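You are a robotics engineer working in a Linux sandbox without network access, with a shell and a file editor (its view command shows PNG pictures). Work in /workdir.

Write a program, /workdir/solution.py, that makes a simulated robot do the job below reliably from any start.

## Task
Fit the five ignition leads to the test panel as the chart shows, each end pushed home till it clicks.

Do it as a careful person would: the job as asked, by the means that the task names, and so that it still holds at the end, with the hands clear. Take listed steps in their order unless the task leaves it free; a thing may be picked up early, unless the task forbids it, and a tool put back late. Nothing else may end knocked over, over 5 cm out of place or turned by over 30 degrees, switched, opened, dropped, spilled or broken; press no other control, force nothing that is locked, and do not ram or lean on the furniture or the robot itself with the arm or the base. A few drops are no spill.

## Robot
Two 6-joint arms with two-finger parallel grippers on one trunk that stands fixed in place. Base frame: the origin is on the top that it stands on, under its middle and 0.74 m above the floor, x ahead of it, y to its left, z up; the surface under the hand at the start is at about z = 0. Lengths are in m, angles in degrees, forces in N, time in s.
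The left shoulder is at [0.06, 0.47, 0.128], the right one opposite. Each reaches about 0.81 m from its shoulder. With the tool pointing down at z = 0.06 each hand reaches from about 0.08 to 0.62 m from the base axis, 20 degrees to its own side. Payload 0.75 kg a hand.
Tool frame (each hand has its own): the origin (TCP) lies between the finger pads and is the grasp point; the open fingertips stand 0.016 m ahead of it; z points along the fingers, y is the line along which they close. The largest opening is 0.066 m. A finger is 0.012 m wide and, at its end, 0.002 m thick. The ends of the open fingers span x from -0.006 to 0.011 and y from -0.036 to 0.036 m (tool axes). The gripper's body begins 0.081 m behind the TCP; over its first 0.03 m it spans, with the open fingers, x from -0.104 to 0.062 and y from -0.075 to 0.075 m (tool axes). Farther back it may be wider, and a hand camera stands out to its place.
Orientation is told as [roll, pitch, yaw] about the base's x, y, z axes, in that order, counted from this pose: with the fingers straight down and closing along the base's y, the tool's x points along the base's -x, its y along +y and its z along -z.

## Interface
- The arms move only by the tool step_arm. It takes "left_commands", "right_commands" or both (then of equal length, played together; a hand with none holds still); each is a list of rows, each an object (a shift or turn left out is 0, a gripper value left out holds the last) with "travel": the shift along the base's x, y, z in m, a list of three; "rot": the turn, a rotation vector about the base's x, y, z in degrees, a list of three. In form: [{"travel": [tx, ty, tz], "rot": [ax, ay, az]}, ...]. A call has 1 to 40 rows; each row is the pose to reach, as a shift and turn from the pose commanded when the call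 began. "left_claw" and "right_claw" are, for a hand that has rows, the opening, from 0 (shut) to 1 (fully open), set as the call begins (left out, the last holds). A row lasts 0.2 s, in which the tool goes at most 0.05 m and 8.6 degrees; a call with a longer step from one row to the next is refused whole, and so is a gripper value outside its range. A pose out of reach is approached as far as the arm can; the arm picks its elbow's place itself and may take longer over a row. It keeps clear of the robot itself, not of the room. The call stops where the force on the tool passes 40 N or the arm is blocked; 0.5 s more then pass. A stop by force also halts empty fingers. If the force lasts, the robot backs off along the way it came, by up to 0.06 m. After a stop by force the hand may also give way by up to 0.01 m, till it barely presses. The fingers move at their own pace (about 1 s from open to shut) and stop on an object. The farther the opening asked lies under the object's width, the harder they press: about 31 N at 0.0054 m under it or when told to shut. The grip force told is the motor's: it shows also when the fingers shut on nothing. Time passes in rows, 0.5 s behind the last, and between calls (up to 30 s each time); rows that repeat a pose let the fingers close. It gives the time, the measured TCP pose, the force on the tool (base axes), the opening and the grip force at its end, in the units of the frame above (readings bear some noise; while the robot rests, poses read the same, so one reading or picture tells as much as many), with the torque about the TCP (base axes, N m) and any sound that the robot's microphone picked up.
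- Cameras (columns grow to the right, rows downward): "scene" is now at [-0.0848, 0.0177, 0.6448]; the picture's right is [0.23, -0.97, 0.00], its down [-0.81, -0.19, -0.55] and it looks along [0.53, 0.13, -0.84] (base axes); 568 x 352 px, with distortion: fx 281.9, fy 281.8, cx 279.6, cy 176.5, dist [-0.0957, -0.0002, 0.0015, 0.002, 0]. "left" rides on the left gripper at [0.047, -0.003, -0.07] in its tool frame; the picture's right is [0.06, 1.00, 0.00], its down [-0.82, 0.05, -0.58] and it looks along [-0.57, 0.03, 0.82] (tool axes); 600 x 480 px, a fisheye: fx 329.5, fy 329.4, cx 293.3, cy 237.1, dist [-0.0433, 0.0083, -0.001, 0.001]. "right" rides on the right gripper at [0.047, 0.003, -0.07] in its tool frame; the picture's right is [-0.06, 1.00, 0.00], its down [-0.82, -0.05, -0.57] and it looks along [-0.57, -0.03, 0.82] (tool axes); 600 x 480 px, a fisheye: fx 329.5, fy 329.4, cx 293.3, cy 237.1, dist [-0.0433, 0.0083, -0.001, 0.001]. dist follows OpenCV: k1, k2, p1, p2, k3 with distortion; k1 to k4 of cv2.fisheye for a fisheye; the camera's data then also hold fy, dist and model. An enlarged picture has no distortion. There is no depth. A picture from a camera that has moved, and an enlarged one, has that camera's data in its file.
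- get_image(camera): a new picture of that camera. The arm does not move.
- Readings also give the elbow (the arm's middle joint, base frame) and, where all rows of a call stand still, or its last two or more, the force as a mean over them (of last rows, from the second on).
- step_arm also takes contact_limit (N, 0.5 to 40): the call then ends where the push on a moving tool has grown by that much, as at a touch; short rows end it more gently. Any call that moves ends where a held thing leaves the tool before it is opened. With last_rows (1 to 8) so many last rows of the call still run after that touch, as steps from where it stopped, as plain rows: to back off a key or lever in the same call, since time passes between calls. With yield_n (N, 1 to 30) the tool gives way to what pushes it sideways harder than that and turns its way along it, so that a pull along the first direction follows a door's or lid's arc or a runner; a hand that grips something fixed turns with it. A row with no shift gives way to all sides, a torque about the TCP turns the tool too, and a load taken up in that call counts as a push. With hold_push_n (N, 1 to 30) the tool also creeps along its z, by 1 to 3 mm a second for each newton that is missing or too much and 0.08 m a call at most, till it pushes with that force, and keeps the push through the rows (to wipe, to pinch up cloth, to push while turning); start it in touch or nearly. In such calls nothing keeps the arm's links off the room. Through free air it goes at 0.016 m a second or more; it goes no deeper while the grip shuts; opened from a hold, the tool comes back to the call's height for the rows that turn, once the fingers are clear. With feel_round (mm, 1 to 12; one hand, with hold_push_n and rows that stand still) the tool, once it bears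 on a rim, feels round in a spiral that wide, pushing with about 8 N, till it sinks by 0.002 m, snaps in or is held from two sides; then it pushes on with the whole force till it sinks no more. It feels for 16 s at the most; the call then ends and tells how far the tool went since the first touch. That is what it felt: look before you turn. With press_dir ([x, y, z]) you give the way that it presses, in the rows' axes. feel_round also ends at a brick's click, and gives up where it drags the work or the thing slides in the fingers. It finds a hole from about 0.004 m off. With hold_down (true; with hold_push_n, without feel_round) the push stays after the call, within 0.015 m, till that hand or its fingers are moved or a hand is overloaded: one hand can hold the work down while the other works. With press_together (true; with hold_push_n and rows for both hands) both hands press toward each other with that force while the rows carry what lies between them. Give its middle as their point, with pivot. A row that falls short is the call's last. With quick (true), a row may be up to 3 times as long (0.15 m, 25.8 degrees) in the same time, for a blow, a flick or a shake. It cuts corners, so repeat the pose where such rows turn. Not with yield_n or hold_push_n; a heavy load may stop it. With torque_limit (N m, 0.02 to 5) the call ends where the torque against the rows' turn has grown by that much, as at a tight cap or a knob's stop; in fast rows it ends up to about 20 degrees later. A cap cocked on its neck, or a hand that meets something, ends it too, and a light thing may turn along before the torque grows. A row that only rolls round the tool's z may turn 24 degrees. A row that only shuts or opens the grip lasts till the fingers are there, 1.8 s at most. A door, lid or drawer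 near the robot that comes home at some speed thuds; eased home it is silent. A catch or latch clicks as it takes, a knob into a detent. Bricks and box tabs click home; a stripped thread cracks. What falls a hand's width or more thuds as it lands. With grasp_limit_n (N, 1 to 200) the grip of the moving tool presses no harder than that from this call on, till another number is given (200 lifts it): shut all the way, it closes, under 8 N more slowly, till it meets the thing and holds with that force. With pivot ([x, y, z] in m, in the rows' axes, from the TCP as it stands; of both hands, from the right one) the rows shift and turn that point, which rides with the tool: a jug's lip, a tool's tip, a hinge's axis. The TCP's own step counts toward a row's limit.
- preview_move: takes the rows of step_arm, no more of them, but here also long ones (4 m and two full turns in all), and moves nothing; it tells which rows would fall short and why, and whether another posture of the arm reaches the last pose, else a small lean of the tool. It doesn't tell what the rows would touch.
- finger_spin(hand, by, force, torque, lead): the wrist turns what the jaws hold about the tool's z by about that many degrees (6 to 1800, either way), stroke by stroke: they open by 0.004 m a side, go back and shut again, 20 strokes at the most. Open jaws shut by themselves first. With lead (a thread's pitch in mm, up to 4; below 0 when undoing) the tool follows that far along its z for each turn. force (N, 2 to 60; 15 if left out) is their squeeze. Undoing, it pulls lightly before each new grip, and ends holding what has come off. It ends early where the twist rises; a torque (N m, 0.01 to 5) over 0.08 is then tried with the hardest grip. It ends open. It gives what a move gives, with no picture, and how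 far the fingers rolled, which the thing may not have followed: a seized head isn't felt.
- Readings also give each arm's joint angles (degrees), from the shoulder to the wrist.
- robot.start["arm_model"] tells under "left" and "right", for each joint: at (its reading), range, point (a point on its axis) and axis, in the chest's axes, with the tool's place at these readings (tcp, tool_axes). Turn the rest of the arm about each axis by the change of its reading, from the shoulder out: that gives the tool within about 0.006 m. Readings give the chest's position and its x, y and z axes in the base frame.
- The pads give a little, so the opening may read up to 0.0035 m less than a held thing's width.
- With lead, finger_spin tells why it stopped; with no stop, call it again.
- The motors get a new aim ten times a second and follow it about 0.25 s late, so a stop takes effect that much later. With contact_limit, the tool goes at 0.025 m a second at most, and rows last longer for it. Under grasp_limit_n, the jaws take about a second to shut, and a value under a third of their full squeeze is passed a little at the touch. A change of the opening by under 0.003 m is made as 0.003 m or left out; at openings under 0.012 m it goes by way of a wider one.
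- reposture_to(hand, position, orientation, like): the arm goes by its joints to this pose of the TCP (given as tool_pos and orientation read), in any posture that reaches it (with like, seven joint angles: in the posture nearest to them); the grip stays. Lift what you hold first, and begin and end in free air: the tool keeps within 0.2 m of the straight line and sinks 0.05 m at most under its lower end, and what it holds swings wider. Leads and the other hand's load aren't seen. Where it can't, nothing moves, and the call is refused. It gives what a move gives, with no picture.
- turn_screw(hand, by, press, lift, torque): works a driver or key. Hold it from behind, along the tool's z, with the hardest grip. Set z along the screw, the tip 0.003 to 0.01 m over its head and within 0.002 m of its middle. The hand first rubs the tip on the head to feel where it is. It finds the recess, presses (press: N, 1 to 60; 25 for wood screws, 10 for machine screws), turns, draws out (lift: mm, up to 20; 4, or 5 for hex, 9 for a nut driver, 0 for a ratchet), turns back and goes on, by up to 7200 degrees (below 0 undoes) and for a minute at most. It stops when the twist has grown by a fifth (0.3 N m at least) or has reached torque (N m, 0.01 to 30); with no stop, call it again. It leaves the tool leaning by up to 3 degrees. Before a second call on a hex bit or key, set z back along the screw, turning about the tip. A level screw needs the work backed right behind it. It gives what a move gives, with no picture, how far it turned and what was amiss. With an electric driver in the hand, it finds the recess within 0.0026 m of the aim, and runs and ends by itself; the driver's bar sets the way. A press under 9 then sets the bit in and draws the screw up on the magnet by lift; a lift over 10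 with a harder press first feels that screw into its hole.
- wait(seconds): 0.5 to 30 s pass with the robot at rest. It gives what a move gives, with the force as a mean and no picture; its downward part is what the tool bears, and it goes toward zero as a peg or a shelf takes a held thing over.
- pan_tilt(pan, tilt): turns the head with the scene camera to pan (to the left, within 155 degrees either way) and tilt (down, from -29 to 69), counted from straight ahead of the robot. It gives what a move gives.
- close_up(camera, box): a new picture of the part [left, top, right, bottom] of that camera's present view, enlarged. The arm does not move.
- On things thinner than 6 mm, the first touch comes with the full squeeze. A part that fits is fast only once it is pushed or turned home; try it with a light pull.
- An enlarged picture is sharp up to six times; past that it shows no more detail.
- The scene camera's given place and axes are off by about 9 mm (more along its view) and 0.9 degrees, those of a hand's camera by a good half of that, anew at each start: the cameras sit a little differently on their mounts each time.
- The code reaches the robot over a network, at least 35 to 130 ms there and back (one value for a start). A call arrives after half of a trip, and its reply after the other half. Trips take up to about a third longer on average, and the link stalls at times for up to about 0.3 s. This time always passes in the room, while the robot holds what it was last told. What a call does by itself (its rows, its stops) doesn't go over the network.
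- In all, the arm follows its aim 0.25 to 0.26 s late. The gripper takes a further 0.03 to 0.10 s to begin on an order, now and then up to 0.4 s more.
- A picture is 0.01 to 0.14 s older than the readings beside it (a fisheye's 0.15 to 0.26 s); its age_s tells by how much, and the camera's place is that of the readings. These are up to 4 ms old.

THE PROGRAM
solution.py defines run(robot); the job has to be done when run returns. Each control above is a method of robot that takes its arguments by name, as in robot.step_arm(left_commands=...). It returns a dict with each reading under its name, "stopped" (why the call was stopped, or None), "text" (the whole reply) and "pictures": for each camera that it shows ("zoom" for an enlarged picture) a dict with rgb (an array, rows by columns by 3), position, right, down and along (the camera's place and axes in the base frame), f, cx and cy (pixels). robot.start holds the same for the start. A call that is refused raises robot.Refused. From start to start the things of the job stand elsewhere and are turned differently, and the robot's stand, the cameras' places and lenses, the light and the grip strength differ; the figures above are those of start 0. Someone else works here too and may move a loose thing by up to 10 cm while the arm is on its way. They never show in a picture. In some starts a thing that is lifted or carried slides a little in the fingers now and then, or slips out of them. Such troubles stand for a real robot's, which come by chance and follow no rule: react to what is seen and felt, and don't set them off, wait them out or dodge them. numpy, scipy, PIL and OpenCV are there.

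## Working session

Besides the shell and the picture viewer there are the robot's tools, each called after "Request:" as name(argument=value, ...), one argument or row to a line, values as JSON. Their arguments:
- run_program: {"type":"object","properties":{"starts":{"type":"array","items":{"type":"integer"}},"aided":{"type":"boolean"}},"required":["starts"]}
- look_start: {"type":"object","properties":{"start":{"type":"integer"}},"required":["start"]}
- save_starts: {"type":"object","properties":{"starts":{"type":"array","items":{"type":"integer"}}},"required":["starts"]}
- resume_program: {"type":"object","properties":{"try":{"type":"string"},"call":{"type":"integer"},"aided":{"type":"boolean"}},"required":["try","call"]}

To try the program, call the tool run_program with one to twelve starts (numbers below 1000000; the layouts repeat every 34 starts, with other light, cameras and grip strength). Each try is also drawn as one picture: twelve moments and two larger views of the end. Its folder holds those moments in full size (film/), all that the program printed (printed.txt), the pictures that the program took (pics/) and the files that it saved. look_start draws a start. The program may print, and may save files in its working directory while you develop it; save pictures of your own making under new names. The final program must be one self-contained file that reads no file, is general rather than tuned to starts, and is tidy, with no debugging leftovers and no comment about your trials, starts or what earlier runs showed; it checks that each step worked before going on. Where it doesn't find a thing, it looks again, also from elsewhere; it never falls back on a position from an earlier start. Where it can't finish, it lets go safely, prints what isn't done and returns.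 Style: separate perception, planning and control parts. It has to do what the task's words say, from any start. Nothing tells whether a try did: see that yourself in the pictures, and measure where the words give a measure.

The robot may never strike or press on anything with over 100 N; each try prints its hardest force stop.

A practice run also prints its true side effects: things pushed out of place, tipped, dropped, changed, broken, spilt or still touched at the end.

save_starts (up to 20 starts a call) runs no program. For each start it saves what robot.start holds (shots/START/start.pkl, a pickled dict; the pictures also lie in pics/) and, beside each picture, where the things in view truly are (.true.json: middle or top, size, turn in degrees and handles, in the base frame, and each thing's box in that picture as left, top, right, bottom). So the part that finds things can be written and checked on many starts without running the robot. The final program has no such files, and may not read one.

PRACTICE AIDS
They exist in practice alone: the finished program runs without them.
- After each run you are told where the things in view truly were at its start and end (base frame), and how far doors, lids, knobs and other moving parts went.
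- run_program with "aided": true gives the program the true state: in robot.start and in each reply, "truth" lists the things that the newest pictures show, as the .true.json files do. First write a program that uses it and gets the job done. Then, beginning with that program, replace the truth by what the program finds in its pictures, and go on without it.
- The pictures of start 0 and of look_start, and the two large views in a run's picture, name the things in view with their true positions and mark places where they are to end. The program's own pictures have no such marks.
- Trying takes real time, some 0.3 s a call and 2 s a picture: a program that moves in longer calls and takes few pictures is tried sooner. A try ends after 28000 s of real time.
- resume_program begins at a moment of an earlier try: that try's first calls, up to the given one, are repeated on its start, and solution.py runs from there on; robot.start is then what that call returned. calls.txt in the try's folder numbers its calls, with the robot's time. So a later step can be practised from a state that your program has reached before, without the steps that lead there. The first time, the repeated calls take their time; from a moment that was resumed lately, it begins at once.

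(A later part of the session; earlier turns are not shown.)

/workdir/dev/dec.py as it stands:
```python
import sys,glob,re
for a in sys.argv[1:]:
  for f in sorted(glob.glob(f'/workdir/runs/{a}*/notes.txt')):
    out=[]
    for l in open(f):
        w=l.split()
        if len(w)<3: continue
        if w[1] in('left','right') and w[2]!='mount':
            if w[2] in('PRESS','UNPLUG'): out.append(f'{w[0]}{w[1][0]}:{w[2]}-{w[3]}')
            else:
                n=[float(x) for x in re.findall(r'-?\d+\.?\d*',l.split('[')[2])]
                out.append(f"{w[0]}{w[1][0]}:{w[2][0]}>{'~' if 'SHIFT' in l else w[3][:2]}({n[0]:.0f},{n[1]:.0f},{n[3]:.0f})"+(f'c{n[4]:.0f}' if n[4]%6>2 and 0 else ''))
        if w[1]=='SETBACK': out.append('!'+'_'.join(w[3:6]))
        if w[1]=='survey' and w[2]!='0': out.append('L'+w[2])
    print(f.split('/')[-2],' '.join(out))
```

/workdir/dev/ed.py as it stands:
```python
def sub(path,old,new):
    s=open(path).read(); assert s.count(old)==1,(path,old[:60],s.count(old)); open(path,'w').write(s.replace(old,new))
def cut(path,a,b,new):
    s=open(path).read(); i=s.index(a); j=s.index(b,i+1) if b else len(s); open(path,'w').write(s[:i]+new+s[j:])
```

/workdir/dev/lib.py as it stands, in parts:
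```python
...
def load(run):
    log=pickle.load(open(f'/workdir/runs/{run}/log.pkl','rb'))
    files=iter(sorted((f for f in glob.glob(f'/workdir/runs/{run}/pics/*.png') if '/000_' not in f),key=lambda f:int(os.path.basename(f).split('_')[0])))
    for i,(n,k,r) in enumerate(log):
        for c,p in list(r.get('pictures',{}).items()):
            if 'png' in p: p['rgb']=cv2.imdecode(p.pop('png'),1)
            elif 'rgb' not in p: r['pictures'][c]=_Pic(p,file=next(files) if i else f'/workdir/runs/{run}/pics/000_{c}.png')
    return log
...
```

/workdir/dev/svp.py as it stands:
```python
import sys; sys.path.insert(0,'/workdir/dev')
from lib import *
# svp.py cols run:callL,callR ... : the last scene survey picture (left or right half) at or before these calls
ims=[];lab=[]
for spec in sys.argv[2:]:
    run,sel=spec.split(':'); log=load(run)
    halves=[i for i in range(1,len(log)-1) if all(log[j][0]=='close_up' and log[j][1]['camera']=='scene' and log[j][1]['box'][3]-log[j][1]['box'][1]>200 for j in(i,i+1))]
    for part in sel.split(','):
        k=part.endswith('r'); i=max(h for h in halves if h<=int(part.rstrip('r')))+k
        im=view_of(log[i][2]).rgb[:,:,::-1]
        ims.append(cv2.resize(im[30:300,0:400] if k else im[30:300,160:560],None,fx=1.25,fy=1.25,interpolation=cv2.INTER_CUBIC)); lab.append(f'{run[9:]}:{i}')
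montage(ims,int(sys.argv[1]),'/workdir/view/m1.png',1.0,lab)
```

Request:
run_program(
  starts=[92,96,97,94,34,37,43,50,64,66,104,86],
)

```text
start 92: the program ran to its end; ended at 1291 s after 730 calls; force stops 1, the hardest at 44 N; side effects: none; picture: runs/032_start92/film.png
truly, at the start (base frame, m): orange plug lead middle [0.105, 0.22, 0.003]; orange tower plug middle [0.216, 0.169, 0.008], turned -124.0 degrees; spark plug boot middle [0.193, 0.134, 0.009], turned -124.0 degrees; orange plug lead middle [0.242, 0.213, 0.007]; orange tower plug middle [0.339, 0.271, 0.008], turned -53.0 degrees; spark plug boot middle [0.364, 0.237, 0.009], turned -53.0 degrees; orange plug lead middle [0.344, 0.201, 0.008]; orange tower plug middle [0.435, 0.274, 0.008], turned -57.0 degrees; spark plug boot middle [0.458, 0.238, 0.009], turned -58.0 degrees; orange plug lead middle [0.309, -0.363, 0.003]; orange tower plug middle [0.417, -0.422, 0.008], turned -128.0 degrees; spark plug boot middle [0.391, -0.455, 0.009], turned -128.0 degrees; grey coil lead middle [0.106, -0.249, 0.003]; grey tower plug middle [0.224, -0.275, 0.008], turned -112.0 degrees; grey tower plug middle [0.208, -0.314, 0.008], turned -112.0 degrees
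truly, at the end (base frame, m): orange plug lead middle [0.228, -0.01, 0.052]; orange tower plug middle [0.324, -0.095, 0.088], turned -91.0 degrees; spark plug boot middle [0.328, 0.085, 0.062], turned -89.0 degrees; orange plug lead middle [0.227, -0.027, 0.053]; orange tower plug middle [0.323, -0.114, 0.049], turned -92.0 degrees; spark plug boot middle [0.328, 0.043, 0.062], turned -90.0 degrees; orange plug lead middle [0.207, 0.013, 0.06]; orange tower plug middle [0.318, 0.025, 0.066], turned -84.0 degrees; spark plug boot middle [0.328, 0.001, 0.062], turned -90.0 degrees; orange plug lead middle [0.216, -0.094, 0.048]; orange tower plug middle [0.323, -0.154, 0.067], turned -92.0 degrees; spark plug boot middle [0.328, -0.041, 0.062], turned -89.0 degrees; grey coil lead middle [0.214, -0.164, 0.054]; grey tower plug middle [0.324, -0.213, 0.07], turned -91.0 degrees; grey tower plug middle [0.324, -0.125, 0.078], turned -90.0 degrees; short shaft middle [0.27, -0.767, 0.046], turned -90.0 degrees
Setback at socket yellow: the plug is no longer where it was seen
Setback at socket yellow: the plug is no longer where it was seen
Setback at socket yellow: no plug for it is seen that can be gripped
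Setback at socket yellow: no plug for it is seen that can be gripped
Setback at socket yellow: the plug is no longer where it was seen
Setback at socket yellow: the plug is no longer where it was seen
Setback at socket yellow: the plug is no longer where it was seen
Setback at socket yellow: no plug for it is seen that can be gripped
Setback at socket yellow: no plug for it is seen that can be gripped
Setback at socket yellow: the right arm was stopped in row 23 (right hand): the force on the tool passed its limit at 44 N (the readings are from after the stop) (hand on the other arm); the commanded pose is now the measured one
Not done: no plug is home in yellow.
real 1702 s, in calls 1579 s, cpu 119 s

start 96: the program ran to its end; ended at 582 s after 335 calls; force stops 0; side effects: none; picture: runs/032_start96/film.png
truly, at the start (base frame, m): orange plug lead middle [0.256, 0.241, 0.003]; orange tower plug middle [0.367, 0.196, 0.008], turned -124.0 degrees; spark plug boot middle [0.35, 0.159, 0.009], turned -122.0 degrees; orange plug lead middle [0.335, 0.232, 0.013]; orange tower plug middle [0.434, 0.298, 0.008], turned -63.0 degrees; spark plug boot middle [0.453, 0.261, 0.009], turned -61.0 degrees; orange plug lead middle [0.201, 0.349, 0.003]; orange tower plug middle [0.299, 0.419, 0.008], turned -64.0 degrees; spark plug boot middle [0.32, 0.384, 0.009], turned -66.0 degrees; orange plug lead middle [0.233, -0.312, 0.006]; orange tower plug middle [0.343, -0.362, 0.01], turned -125.0 degrees; spark plug boot middle [0.322, -0.401, 0.008], turned -127.0 degrees; grey coil lead middle [0.326, -0.319, 0.003]; grey tower plug middle [0.447, -0.302, 0.008], turned -94.0 degrees; grey tower plug middle [0.443, -0.354, 0.008], turned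 -94.0 degrees
truly, at the end (base frame, m): orange plug lead middle [0.229, -0.008, 0.056]; orange tower plug middle [0.324, -0.095, 0.088], turned -93.0 degrees; spark plug boot middle [0.328, 0.085, 0.062], turned -89.0 degrees; orange plug lead middle [0.227, -0.037, 0.049]; orange tower plug middle [0.324, -0.114, 0.049], turned -91.0 degrees; spark plug boot middle [0.326, 0.043, 0.062], turned -89.0 degrees; orange plug lead middle [0.219, -0.066, 0.077]; orange tower plug middle [0.323, -0.135, 0.107], turned -93.0 degrees; spark plug boot middle [0.328, 0.001, 0.062], turned -89.0 degrees; orange plug lead middle [0.215, -0.094, 0.047]; orange tower plug middle [0.323, -0.154, 0.067], turned -90.0 degrees; spark plug boot middle [0.327, -0.041, 0.062], turned -89.0 degrees; grey coil lead middle [0.214, -0.163, 0.054]; grey tower plug middle [0.324, -0.213, 0.07], turned -90.0 degrees; grey tower plug middle [0.324, -0.125, 0.078], turned -90.0 degrees; short shaft middle [0.27, -0.767, 0.046], turned -90.0 degrees
All five leads are fitted.
real 793 s, in calls 742 s, cpu 45 s

start 97: the program ran to its end; ended at 666 s after 382 calls; force stops 0; side effects: none; picture: runs/032_start97/film.png
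truly, at the start (base frame, m): orange plug lead middle [0.234, 0.24, 0.007]; orange tower plug middle [0.349, 0.201, 0.007], turned -118.0 degrees; spark plug boot middle [0.332, 0.164, 0.008], turned -118.0 degrees; orange plug lead middle [0.104, 0.292, 0.005]; orange tower plug middle [0.227, 0.282, 0.008], turned -104.0 degrees; spark plug boot middle [0.215, 0.243, 0.009], turned -103.0 degrees; orange plug lead middle [0.251, 0.306, 0.004]; orange tower plug middle [0.365, 0.318, 0.008], turned -80.0 degrees; spark plug boot middle [0.372, 0.276, 0.009], turned -80.0 degrees; orange plug lead middle [0.274, -0.446, 0.003]; orange tower plug middle [0.383, -0.389, 0.008], turned -72.0 degrees; spark plug boot middle [0.396, -0.429, 0.009], turned -72.0 degrees; grey coil lead middle [0.238, -0.227, 0.003]; grey tower plug middle [0.351, -0.271, 0.008], turned -121.0 degrees; grey tower plug middle [0.329, -0.307, 0.008], turned -121.0 degrees
truly, at the end (base frame, m): orange plug lead middle [0.227, -0.006, 0.06]; orange tower plug middle [0.323, -0.095, 0.088], turned -93.0 degrees; spark plug boot middle [0.327, 0.085, 0.062], turned -89.0 degrees; orange plug lead middle [0.223, -0.033, 0.042]; orange tower plug middle [0.323, -0.114, 0.049], turned -92.0 degrees; spark plug boot middle [0.328, 0.043, 0.062], turned -90.0 degrees; orange plug lead middle [0.22, -0.067, 0.082]; orange tower plug middle [0.323, -0.135, 0.107], turned -93.0 degrees; spark plug boot middle [0.328, 0.001, 0.062], turned -89.0 degrees; orange plug lead middle [0.217, -0.094, 0.046]; orange tower plug middle [0.324, -0.154, 0.067], turned -90.0 degrees; spark plug boot middle [0.328, -0.041, 0.062], turned -89.0 degrees; grey coil lead middle [0.214, -0.165, 0.055]; grey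 tower plug middle [0.324, -0.213, 0.07], turned -91.0 degrees; grey tower plug middle [0.324, -0.125, 0.078], turned -89.0 degrees; short shaft middle [0.27, -0.767, 0.046], turned -90.0 degrees
All five leads are fitted.
real 879 s, in calls 823 s, cpu 50 s

start 94: the program ran to its end; ended at 580 s after 323 calls; force stops 0; side effects: none; picture: runs/032_start94/film.png
truly, at the start (base frame, m): orange plug lead middle [0.168, 0.128, 0.006]; orange tower plug middle [0.257, 0.213, 0.007], turned -55.0 degrees; spark plug boot middle [0.274, 0.186, 0.009], turned -52.0 degrees; orange plug lead middle [0.257, 0.167, 0.003]; orange tower plug middle [0.353, 0.249, 0.008], turned -58.0 degrees; spark plug boot middle [0.368, 0.21, 0.009], turned -55.0 degrees; orange plug lead middle [0.353, 0.382, 0.003]; orange tower plug middle [0.469, 0.343, 0.008], turned -118.0 degrees; spark plug boot middle [0.45, 0.306, 0.009], turned -118.0 degrees; orange plug lead middle [0.297, -0.314, 0.003]; orange tower plug middle [0.42, -0.321, 0.008], turned -103.0 degrees; spark plug boot middle [0.41, -0.362, 0.009], turned -103.0 degrees; grey coil lead middle [0.232, -0.229, 0.003]; grey tower plug middle [0.353, -0.232, 0.008], turned -101.0 degrees; grey tower plug middle [0.345, -0.273, 0.008], turned -101.0 degrees
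truly, at the end (base frame, m): orange plug lead middle [0.223, 0.015, 0.04]; orange tower plug middle [0.324, -0.064, 0.049], turned -91.0 degrees; spark plug boot middle [0.327, 0.093, 0.062], turned -89.0 degrees; orange plug lead middle [0.22, -0.017, 0.076]; orange tower plug middle [0.324, -0.086, 0.107], turned -91.0 degrees; spark plug boot middle [0.327, 0.051, 0.062], turned -90.0 degrees; orange plug lead middle [0.229, 0.043, 0.056]; orange tower plug middle [0.324, -0.046, 0.088], turned -92.0 degrees; spark plug boot middle [0.327, 0.135, 0.062], turned -89.0 degrees; orange plug lead middle [0.216, -0.044, 0.046]; orange tower plug middle [0.323, -0.104, 0.067], turned -91.0 degrees; spark plug boot middle [0.327, 0.009, 0.062], turned -90.0 degrees; grey coil lead middle [0.213, -0.116, 0.056]; grey tower plug middle [0.324, -0.163, 0.07], turned -91.0 degrees; grey tower plug middle [0.324, -0.075, 0.078], turned -89.0 degrees; short shaft middle [0.27, -0.717, 0.046], turned -90.0 degrees
All five leads are fitted.
real 783 s, in calls 733 s, cpu 45 s

start 34: the program ran to its end; ended at 611 s after 344 calls; force stops 0; side effects: none; picture: runs/032_start34/film.png
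truly, at the start (base frame, m): orange plug lead middle [0.218, 0.045, 0.003]; orange tower plug middle [0.3, 0.136, 0.008], turned -52.0 degrees; spark plug boot middle [0.326, 0.103, 0.009], turned -52.0 degrees; orange plug lead middle [0.237, 0.258, 0.003]; orange tower plug middle [0.358, 0.281, 0.008], turned -89.0 degrees; spark plug boot middle [0.359, 0.239, 0.009], turned -89.0 degrees; orange plug lead middle [0.298, 0.442, 0.003]; orange tower plug middle [0.417, 0.413, 0.008], turned -113.0 degrees; spark plug boot middle [0.401, 0.375, 0.009], turned -113.0 degrees; orange plug lead middle [0.413, -0.412, 0.003]; orange tower plug middle [0.535, -0.426, 0.008], turned -106.0 degrees; spark plug boot middle [0.523, -0.466, 0.009], turned -106.0 degrees; grey coil lead middle [0.226, -0.186, 0.003]; grey tower plug middle [0.346, -0.175, 0.008], turned -95.0 degrees; grey tower plug middle [0.343, -0.217, 0.008], turned -95.0 degrees
truly, at the end (base frame, m): orange plug lead middle [0.323, -0.034, 0.039]; orange tower plug middle [0.423, -0.114, 0.049], turned -92.0 degrees; spark plug boot middle [0.428, 0.043, 0.062], turned -89.0 degrees; orange plug lead middle [0.329, -0.007, 0.058]; orange tower plug middle [0.424, -0.095, 0.089], turned -93.0 degrees; spark plug boot middle [0.428, 0.085, 0.062], turned -89.0 degrees; orange plug lead middle [0.32, -0.068, 0.079]; orange tower plug middle [0.424, -0.135, 0.107], turned -93.0 degrees; spark plug boot middle [0.428, 0.001, 0.062], turned -89.0 degrees; orange plug lead middle [0.317, -0.094, 0.047]; orange tower plug middle [0.424, -0.154, 0.067], turned -91.0 degrees; spark plug boot middle [0.428, -0.041, 0.062], turned -90.0 degrees; grey coil lead middle [0.313, -0.164, 0.055]; grey tower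 plug middle [0.423, -0.213, 0.07], turned -91.0 degrees; grey tower plug middle [0.424, -0.125, 0.078], turned -89.0 degrees; ball bearing middle [0.245, -0.735, 0.007], turned -90.0 degrees
All five leads are fitted.
real 801 s, in calls 753 s, cpu 43 s

start 37: the program ran to its end; ended at 596 s after 331 calls; force stops 0; side effects: none; picture: runs/032_start37/film.png
truly, at the start (base frame, m): orange plug lead middle [0.191, 0.006, 0.003]; orange tower plug middle [0.285, 0.085, 0.008], turned -60.0 degrees; spark plug boot middle [0.306, 0.049, 0.009], turned -60.0 degrees; orange plug lead middle [0.235, 0.231, 0.003]; orange tower plug middle [0.357, 0.242, 0.008], turned -95.0 degrees; spark plug boot middle [0.354, 0.2, 0.009], turned -95.0 degrees; orange plug lead middle [0.32, 0.335, 0.003]; orange tower plug middle [0.431, 0.387, 0.008], turned -75.0 degrees; spark plug boot middle [0.442, 0.346, 0.009], turned -75.0 degrees; orange plug lead middle [0.284, -0.43, 0.003]; orange tower plug middle [0.396, -0.378, 0.008], turned -75.0 degrees; spark plug boot middle [0.407, -0.419, 0.009], turned -75.0 degrees; grey coil lead middle [0.153, -0.187, 0.003]; grey tower plug middle [0.274, -0.185, 0.008], turned -99.0 degrees; grey tower plug middle [0.268, -0.227, 0.008], turned -99.0 degrees
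truly, at the end (base frame, m): orange plug lead middle [0.223, -0.035, 0.042]; orange tower plug middle [0.324, -0.114, 0.049], turned -91.0 degrees; spark plug boot middle [0.328, 0.043, 0.062], turned -90.0 degrees; orange plug lead middle [0.229, -0.007, 0.058]; orange tower plug middle [0.324, -0.095, 0.088], turned -93.0 degrees; spark plug boot middle [0.328, 0.085, 0.062], turned -89.0 degrees; orange plug lead middle [0.22, -0.066, 0.078]; orange tower plug middle [0.324, -0.135, 0.107], turned -93.0 degrees; spark plug boot middle [0.328, 0.001, 0.062], turned -90.0 degrees; orange plug lead middle [0.216, -0.095, 0.047]; orange tower plug middle [0.324, -0.154, 0.067], turned -91.0 degrees; spark plug boot middle [0.327, -0.041, 0.062], turned -89.0 degrees; grey coil lead middle [0.214, -0.165, 0.054]; grey tower plug middle [0.324, -0.213, 0.07], turned -90.0 degrees; grey tower plug middle [0.324, -0.125, 0.078], turned -90.0 degrees; short shaft middle [0.27, -0.767, 0.046], turned -90.0 degrees
All five leads are fitted.
real 808 s, in calls 759 s, cpu 42 s

start 43: the program ran to its end; ended at 661 s after 350 calls; force stops 0; side effects: none; picture: runs/032_start43/film.png
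truly, at the start (base frame, m): orange plug lead middle [0.125, 0.073, 0.003]; orange tower plug middle [0.247, 0.07, 0.008], turned -101.0 degrees; spark plug boot middle [0.239, 0.029, 0.009], turned -101.0 degrees; orange plug lead middle [0.249, 0.21, 0.003]; orange tower plug middle [0.372, 0.2, 0.008], turned -104.0 degrees; spark plug boot middle [0.361, 0.159, 0.009], turned -104.0 degrees; orange plug lead middle [0.333, 0.344, 0.003]; orange tower plug middle [0.447, 0.299, 0.008], turned -121.0 degrees; spark plug boot middle [0.426, 0.263, 0.009], turned -121.0 degrees; orange plug lead middle [0.293, -0.413, 0.003]; orange tower plug middle [0.412, -0.387, 0.008], turned -87.0 degrees; spark plug boot middle [0.414, -0.429, 0.009], turned -87.0 degrees; grey coil lead middle [0.123, -0.226, 0.003]; grey tower plug middle [0.243, -0.212, 0.008], turned -93.0 degrees; grey tower plug middle [0.241, -0.254, 0.008], turned -93.0 degrees
truly, at the end (base frame, m): orange plug lead middle [0.222, -0.035, 0.043]; orange tower plug middle [0.324, -0.114, 0.049], turned -91.0 degrees; spark plug boot middle [0.327, 0.043, 0.062], turned -89.0 degrees; orange plug lead middle [0.228, -0.007, 0.058]; orange tower plug middle [0.324, -0.095, 0.088], turned -93.0 degrees; spark plug boot middle [0.327, 0.085, 0.062], turned -89.0 degrees; orange plug lead middle [0.219, -0.068, 0.078]; orange tower plug middle [0.324, -0.135, 0.107], turned -92.0 degrees; spark plug boot middle [0.327, 0.001, 0.062], turned -89.0 degrees; orange plug lead middle [0.216, -0.094, 0.046]; orange tower plug middle [0.323, -0.154, 0.067], turned -91.0 degrees; spark plug boot middle [0.327, -0.041, 0.062], turned -90.0 degrees; grey coil lead middle [0.213, -0.165, 0.055]; grey tower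 plug middle [0.324, -0.213, 0.07], turned -90.0 degrees; grey tower plug middle [0.324, -0.125, 0.078], turned -89.0 degrees; short shaft middle [0.27, -0.767, 0.046], turned -90.0 degrees
All five leads are fitted.
real 839 s, in calls 790 s, cpu 41 s

start 50: the program ran to its end; ended at 616 s after 341 calls; force stops 0; side effects: none; picture: runs/032_start50/film.png
truly, at the start (base frame, m): orange plug lead middle [0.22, 0.061, 0.003]; orange tower plug middle [0.313, 0.141, 0.008], turned -59.0 degrees; spark plug boot middle [0.334, 0.105, 0.009], turned -59.0 degrees; orange plug lead middle [0.426, 0.278, 0.003]; orange tower plug middle [0.548, 0.292, 0.008], turned -93.0 degrees; spark plug boot middle [0.545, 0.25, 0.009], turned -93.0 degrees; orange plug lead middle [0.426, 0.402, 0.003]; orange tower plug middle [0.547, 0.382, 0.008], turned -109.0 degrees; spark plug boot middle [0.534, 0.342, 0.009], turned -109.0 degrees; orange plug lead middle [0.269, -0.475, 0.003]; orange tower plug middle [0.376, -0.416, 0.008], turned -71.0 degrees; spark plug boot middle [0.39, -0.455, 0.009], turned -71.0 degrees; grey coil lead middle [0.216, -0.235, 0.003]; grey tower plug middle [0.314, -0.164, 0.008], turned -64.0 degrees; grey tower plug middle [0.333, -0.201, 0.008], turned -64.0 degrees
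truly, at the end (base frame, m): orange plug lead middle [0.323, -0.034, 0.043]; orange tower plug middle [0.424, -0.114, 0.049], turned -92.0 degrees; spark plug boot middle [0.428, 0.043, 0.062], turned -89.0 degrees; orange plug lead middle [0.329, -0.007, 0.058]; orange tower plug middle [0.424, -0.095, 0.089], turned -93.0 degrees; spark plug boot middle [0.428, 0.085, 0.062], turned -89.0 degrees; orange plug lead middle [0.319, -0.068, 0.079]; orange tower plug middle [0.424, -0.135, 0.107], turned -94.0 degrees; spark plug boot middle [0.426, 0.001, 0.062], turned -89.0 degrees; orange plug lead middle [0.316, -0.094, 0.049]; orange tower plug middle [0.423, -0.154, 0.068], turned -91.0 degrees; spark plug boot middle [0.428, -0.041, 0.062], turned -90.0 degrees; grey coil lead middle [0.313, -0.165, 0.055]; grey tower plug middle [0.424, -0.213, 0.07], turned -91.0 degrees; grey tower plug middle [0.424, -0.125, 0.078], turned -89.0 degrees; ball bearing middle [0.245, -0.735, 0.007], turned -90.0 degrees
All five leads are fitted.
real 837 s, in calls 790 s, cpu 39 s

start 64: the program ran to its end; ended at 671 s after 374 calls; force stops 1, the hardest at 40 N; side effects: none; picture: runs/032_start64/film.png
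truly, at the start (base frame, m): orange plug lead middle [0.267, 0.212, 0.003]; orange tower plug middle [0.39, 0.211, 0.008], turned -100.0 degrees; spark plug boot middle [0.383, 0.17, 0.009], turned -100.0 degrees; orange plug lead middle [0.426, 0.262, 0.003]; orange tower plug middle [0.531, 0.321, 0.008], turned -65.0 degrees; spark plug boot middle [0.549, 0.283, 0.009], turned -65.0 degrees; orange plug lead middle [0.29, 0.414, 0.003]; orange tower plug middle [0.412, 0.403, 0.008], turned -105.0 degrees; spark plug boot middle [0.402, 0.363, 0.009], turned -105.0 degrees; orange plug lead middle [0.286, -0.469, 0.003]; orange tower plug middle [0.382, -0.395, 0.008], turned -62.0 degrees; spark plug boot middle [0.403, -0.43, 0.009], turned -63.0 degrees; grey coil lead middle [0.299, -0.371, 0.003]; grey tower plug middle [0.393, -0.295, 0.008], turned -60.0 degrees; grey tower plug middle [0.412, -0.331, 0.008], turned -62.0 degrees
truly, at the end (base frame, m): orange plug lead middle [0.323, -0.036, 0.043]; orange tower plug middle [0.424, -0.114, 0.049], turned -91.0 degrees; spark plug boot middle [0.428, 0.043, 0.062], turned -89.0 degrees; orange plug lead middle [0.329, -0.009, 0.058]; orange tower plug middle [0.424, -0.096, 0.088], turned -92.0 degrees; spark plug boot middle [0.428, 0.085, 0.062], turned -89.0 degrees; orange plug lead middle [0.32, -0.069, 0.078]; orange tower plug middle [0.424, -0.135, 0.107], turned -93.0 degrees; spark plug boot middle [0.428, 0.001, 0.062], turned -90.0 degrees; orange plug lead middle [0.317, -0.094, 0.047]; orange tower plug middle [0.424, -0.154, 0.067], turned -91.0 degrees; spark plug boot middle [0.428, -0.041, 0.062], turned -89.0 degrees; grey coil lead middle [0.313, -0.164, 0.056]; grey tower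 plug middle [0.422, -0.213, 0.07], turned -91.0 degrees; grey tower plug middle [0.424, -0.125, 0.078], turned -89.0 degrees; ball bearing middle [0.245, -0.735, 0.007], turned -90.0 degrees
All five leads are fitted.
real 845 s, in calls 801 s, cpu 38 s

start 66: the program ran to its end; ended at 572 s after 306 calls; force stops 0; side effects: none; picture: runs/032_start66/film.png
truly, at the start (base frame, m): orange plug lead middle [0.231, 0.244, 0.003]; orange tower plug middle [0.348, 0.205, 0.008], turned -118.0 degrees; spark plug boot middle [0.328, 0.168, 0.009], turned -118.0 degrees; orange plug lead middle [0.386, 0.326, 0.003]; orange tower plug middle [0.508, 0.345, 0.008], turned -91.0 degrees; spark plug boot middle [0.507, 0.303, 0.009], turned -91.0 degrees; orange plug lead middle [0.345, 0.485, 0.003]; orange tower plug middle [0.456, 0.432, 0.008], turned -125.0 degrees; spark plug boot middle [0.432, 0.398, 0.009], turned -125.0 degrees; orange plug lead middle [0.28, -0.365, 0.003]; orange tower plug middle [0.402, -0.375, 0.008], turned -104.0 degrees; spark plug boot middle [0.392, -0.416, 0.009], turned -104.0 degrees; grey coil lead middle [0.183, -0.147, 0.003]; grey tower plug middle [0.302, -0.171, 0.008], turned -111.0 degrees; grey tower plug middle [0.287, -0.21, 0.008], turned -111.0 degrees
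truly, at the end (base frame, m): orange plug lead middle [0.274, 0.016, 0.038]; orange tower plug middle [0.374, -0.064, 0.049], turned -91.0 degrees; spark plug boot middle [0.378, 0.093, 0.062], turned -89.0 degrees; orange plug lead middle [0.279, 0.043, 0.056]; orange tower plug middle [0.374, -0.046, 0.088], turned -91.0 degrees; spark plug boot middle [0.378, 0.135, 0.062], turned -89.0 degrees; orange plug lead middle [0.269, -0.019, 0.077]; orange tower plug middle [0.374, -0.086, 0.107], turned -91.0 degrees; spark plug boot middle [0.377, 0.051, 0.062], turned -90.0 degrees; orange plug lead middle [0.267, -0.044, 0.046]; orange tower plug middle [0.374, -0.104, 0.067], turned -90.0 degrees; spark plug boot middle [0.378, 0.009, 0.062], turned -89.0 degrees; grey coil lead middle [0.264, -0.115, 0.055]; grey tower plug middle [0.374, -0.163, 0.07], turned -90.0 degrees; grey tower plug middle [0.374, -0.075, 0.078], turned -89.0 degrees; short shaft middle [0.32, -0.717, 0.046], turned -90.0 degrees
All five leads are fitted.
real 743 s, in calls 696 s, cpu 38 s

start 104: the program ran to its end; ended at 841 s after 464 calls; force stops 0; side effects: none; picture: runs/032_start104/film.png
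truly, at the start (base frame, m): orange plug lead middle [0.225, 0.312, 0.005]; orange tower plug middle [0.349, 0.297, 0.008], turned -108.0 degrees; spark plug boot middle [0.321, 0.23, 0.014], turned -120.0 degrees; orange plug lead middle [0.347, 0.253, 0.003]; orange tower plug middle [0.464, 0.28, 0.008], turned -90.0 degrees; spark plug boot middle [0.47, 0.244, 0.009], turned -84.0 degrees; orange plug lead middle [0.341, 0.338, 0.006]; orange tower plug middle [0.452, 0.386, 0.008], turned -72.0 degrees; spark plug boot middle [0.465, 0.347, 0.009], turned -72.0 degrees; orange plug lead middle [0.398, -0.182, 0.014]; orange tower plug middle [0.514, -0.214, 0.008], turned -114.0 degrees; spark plug boot middle [0.497, -0.252, 0.009], turned -113.0 degrees; grey coil lead middle [0.263, -0.267, 0.003]; grey tower plug middle [0.367, -0.205, 0.008], turned -69.0 degrees; grey tower plug middle [0.382, -0.244, 0.008], turned -69.0 degrees; short shaft middle [0.32, -0.667, 0.046], turned -90.0 degrees
truly, at the end (base frame, m): orange plug lead middle [0.278, 0.092, 0.056]; orange tower plug middle [0.373, 0.005, 0.088], turned -92.0 degrees; spark plug boot middle [0.377, 0.185, 0.062], turned -89.0 degrees; orange plug lead middle [0.27, 0.033, 0.076]; orange tower plug middle [0.374, -0.036, 0.107], turned -91.0 degrees; spark plug boot middle [0.378, 0.101, 0.062], turned -90.0 degrees; orange plug lead middle [0.273, 0.064, 0.04]; orange tower plug middle [0.374, -0.014, 0.049], turned -91.0 degrees; spark plug boot middle [0.378, 0.143, 0.062], turned -89.0 degrees; orange plug lead middle [0.271, 0.005, 0.056]; orange tower plug middle [0.374, -0.054, 0.067], turned -91.0 degrees; spark plug boot middle [0.377, 0.059, 0.062], turned -90.0 degrees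; grey coil lead middle [0.263, -0.065, 0.055]; grey tower plug middle [0.373, -0.113, 0.07], turned -90.0 degrees; grey tower plug middle [0.374, -0.025, 0.078], turned -89.0 degrees; short shaft middle [0.32, -0.667, 0.046], turned -90.0 degrees
All five leads are fitted.
real 1037 s, in calls 961 s, cpu 68 s

start 86: the program ran to its end; ended at 909 s after 513 calls; force stops 0; side effects: none; picture: runs/032_start86/film.png
truly, at the start (base frame, m): orange plug lead middle [0.219, 0.092, 0.003]; orange tower plug middle [0.324, 0.155, 0.008], turned -69.0 degrees; spark plug boot middle [0.34, 0.116, 0.009], turned -69.0 degrees; orange plug lead middle [0.392, 0.325, 0.005]; orange tower plug middle [0.494, 0.397, 0.008], turned -66.0 degrees; spark plug boot middle [0.517, 0.334, 0.009], turned -75.0 degrees; orange plug lead middle [0.392, 0.278, 0.005]; orange tower plug middle [0.513, 0.275, 0.008], turned -104.0 degrees; spark plug boot middle [0.51, 0.239, 0.009], turned -97.0 degrees; orange plug lead middle [0.214, -0.316, 0.003]; orange tower plug middle [0.336, -0.329, 0.008], turned -106.0 degrees; spark plug boot middle [0.325, -0.369, 0.009], turned -106.0 degrees; grey coil lead middle [0.338, -0.255, 0.003]; grey tower plug middle [0.454, -0.221, 0.008], turned -84.0 degrees; grey tower plug middle [0.459, -0.263, 0.008], turned -84.0 degrees
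truly, at the end (base frame, m): orange plug lead middle [0.274, 0.015, 0.039]; orange tower plug middle [0.374, -0.064, 0.049], turned -91.0 degrees; spark plug boot middle [0.378, 0.093, 0.062], turned -89.0 degrees; orange plug lead middle [0.283, -0.013, 0.092]; orange tower plug middle [0.374, -0.085, 0.107], turned 87.0 degrees; spark plug boot middle [0.378, 0.051, 0.062], turned 90.0 degrees; orange plug lead middle [0.283, 0.019, 0.074]; orange tower plug middle [0.374, -0.046, 0.088], turned 88.0 degrees; spark plug boot middle [0.378, 0.135, 0.062], turned 91.0 degrees; orange plug lead middle [0.267, -0.044, 0.044]; orange tower plug middle [0.374, -0.104, 0.067], turned -91.0 degrees; spark plug boot middle [0.378, 0.009, 0.062], turned -90.0 degrees; grey coil lead middle [0.263, -0.116, 0.055]; grey tower plug middle [0.374, -0.163, 0.07], turned -90.0 degrees; grey tower plug middle [0.373, -0.075, 0.078], turned -89.0 degrees; short shaft middle [0.32, -0.717, 0.046], turned -90.0 degrees
Setback at socket yellow: the plug cannot be fitted as it is held
All five leads are fitted.
real 1245 s, in calls 1169 s, cpu 68 s
```

```bash
cd /workdir; python - <<'EOF'
import sys; sys.path.insert(0,'dev')
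from ed import *
sub('dev/dec.py',"        if w[1]=='SETBACK'","        if w[1]=='grip' and ('SHIFT' in l)!=('>~' in out[-1]): out.append('=>'+('~' if 'SHIFT' in l else 'fit'))\n        if w[1]=='SETBACK'")
sub('dev/dec.py',"' '.join(out))","' '.join(out).replace('L1 L2 L3','L3').replace('L1 L2','L2'))")
sub('dev/svp.py',"for j in(i,i+1))]","for j in(i,i+1)) and log[i][1]['box'][0]<30 and log[i+1][1]['box'][2]>540]")
EOF
python dev/dec.py 032_start92 032_start86 032_start104 032_start97 032_start96 | cut -c1-900; grep -n "stopped" runs/032_start64/calls.txt | cut -c1-200; python - <<'EOF'
import pickle
log=pickle.load(open('/workdir/runs/032_start64/log.pkl','rb'))
print([(i,r['stopped']) for i,(n,k,r) in enumerate(log) if r.get('stopped')])
EOF
```

```text
032_start92 [53]l:b>2(64,381,36) L1 [89]l:o>bl(-39,342,49) =>~ [108]l:o>bl(-90,397,75) L3 [167]r:o>gr(107,-313,-39) L3 [206]r:b>4(-60,-201,-47) L3 [256]r:g>co(-86,-152,-19) [282]r:g>mi(-80,-230,-54) L2 [317]l:b>1(-111,242,-34) [344]l:o>wh(-64,305,29) [381]l:b>3(158,381,32) L3 [431]l:UNPLUG-3 [460]l:b>3(-6,436,26) [490]l:UNPLUG-3 [519]l:b>3(-7,441,27) L1 [557]l:o>ye(-80,57,-50) !plug_is_no L1 [570]l:o>~(8,160,34) !plug_is_no L3 !plug_for_it L3 !plug_for_it L3 [631]l:o>ye(-81,180,60) !plug_is_no L3 [653]l:o>ye(-82,180,59) !plug_is_no L1 [665]l:o>ye(-76,50,-49) !plug_is_no L3 !plug_for_it L3 !plug_for_it L3 [724]r:o>ye(-84,180,62) !right_arm_was
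032_start86 [33]l:b>2(-8,204,21) [61]l:o>bl(-7,264,24) [91]r:o>gr(-20,-261,-16) [117]r:b>4(-68,-255,-54) [149]r:g>~(102,-187,5) [165]r:g>co(29,-184,7) [190]r:g>mi(-66,-247,-50) [216]l:b>1(172,421,17) L3 [258]l:UNPLUG-1 [286]l:b>1(-5,232,-34) L3 [329]l:UNPLUG-1 L3 [366]l:b>1(15,454,39) [394]l:o>wh(-105,389,87) [423]l:o>~(-50,348,65) [439]l:b>3(-98,404,76) [469]l:o>ye(-87,247,66) !plug_cannot_be [487]l:o>ye(-102,308,79)
032_start104 L3 [47]l:b>2(119,385,20) [75]l:o>bl(-71,378,61) L3 [127]r:o>gr(158,-199,-24) [154]r:b>4(-49,-136,-36) L3 [200]r:g>co(5,-168,23) [226]r:g>mi(-38,-210,-36) L3 [266]l:b>1(-26,243,-30) =>~ L3 [298]l:o>~(-86,363,-11) L3 [328]l:b>1(-8,517,63) [358]l:o>wh(-96,369,60) L3 [398]l:o>~(109,306,1) [414]l:b>3(81,340,-29) [440]l:o>ye(-107,312,65)
032_start97 [36]l:b>2(-83,363,-12) =>~ [56]l:b>2(-90,316,15) [88]l:o>bl(-124,395,71) =>~ [106]l:o>bl(-72,301,51) [142]r:o>gr(75,-259,17) [168]r:b>4(-64,-176,-42) [195]r:g>~(20,-196,-33) [211]r:g>co(36,-165,5) [238]r:g>mi(-74,-235,-53) [264]l:b>1(35,284,-11) [290]l:o>wh(-42,339,39) [322]l:b>3(76,407,11) [355]l:o>ye(-94,339,78)
032_start96 [35]l:b>2(156,403,28) [63]l:o>bl(-68,387,62) [94]r:o>gr(36,-252,-35) [120]r:b>4(-26,-248,-48) [151]r:g>co(143,-180,-4) =>~ [169]r:g>co(-50,-249,-20) [194]r:g>mi(-67,-260,-51) [219]l:b>1(52,277,-14) [245]l:o>wh(-29,326,33) [272]l:b>3(22,524,25) [307]l:o>ye(-115,304,68)
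[(56, 'stopped in row 4 (left hand): the arm was blocked; the commanded pose is now the measured one'), (58, 'stopped in row 3 (left hand): the arm was blocked; the commanded pose is now the measured one'), (88, 'stopped in row 5 (left hand): the arm was blocked; the commanded pose is now the measured one'), (90, 'stopped in row 4 (left hand): the arm was blocked; the commanded pose is now the measured one'), (92, 'stopped in row 4 (left hand): the arm was blocked; the commanded pose is now the measured one'), (94, 'stopped in row 4 (left hand): the arm was blocked; the commanded pose is now the measured one'), (96, 'stopped in row 4 (left hand): the arm was blocked; the commanded pose is now the measured one'), (98, 'stopped in row 4 (left hand): the arm was blocked; the commanded pose is now the measured one'), (100, 'stopped in row 4 (left hand): the arm was blocked; the commanded pose is now the measured one'), (102, 'stopped in row 4 (left hand): the force on the tool passed its limit at 40 N (the readings are from after the stop); the commanded pose is now the measured one'), (306, 'stopped in row 4 (left hand): the arm was blocked; the commanded pose is now the measured one'), (308, 'stopped in row 4 (left hand): the arm was blocked; the commanded pose is now the measured one'), (310, 'stopped in row 4 (left hand): the arm was blocked; the commanded pose is now the measured one'), (340, 'stopped in row 4 (left hand): the arm was blocked; the commanded pose is now the measured one'), (342, 'stopped in row 4 (left hand): the arm was blocked; the commanded pose is now the measured one'), (344, 'stopped in row 4 (left hand): the arm was blocked; the commanded pose is now the measured one'), (346, 'stopped in row 4 (left hand): the arm was blocked; the commanded pose is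 now the measured one'), (348, 'stopped in row 4 (left hand): the arm was blocked; the commanded pose is now the measured one'), (350, 'stopped in row 4 (left hand): the arm was blocked; the commanded pose is now the measured one'), (352, 'stopped in row 4 (left hand): the arm was blocked; the commanded pose is now the measured one'), (354, 'stopped in row 4 (left hand): the arm was blocked; the commanded pose is now the measured one')]
```

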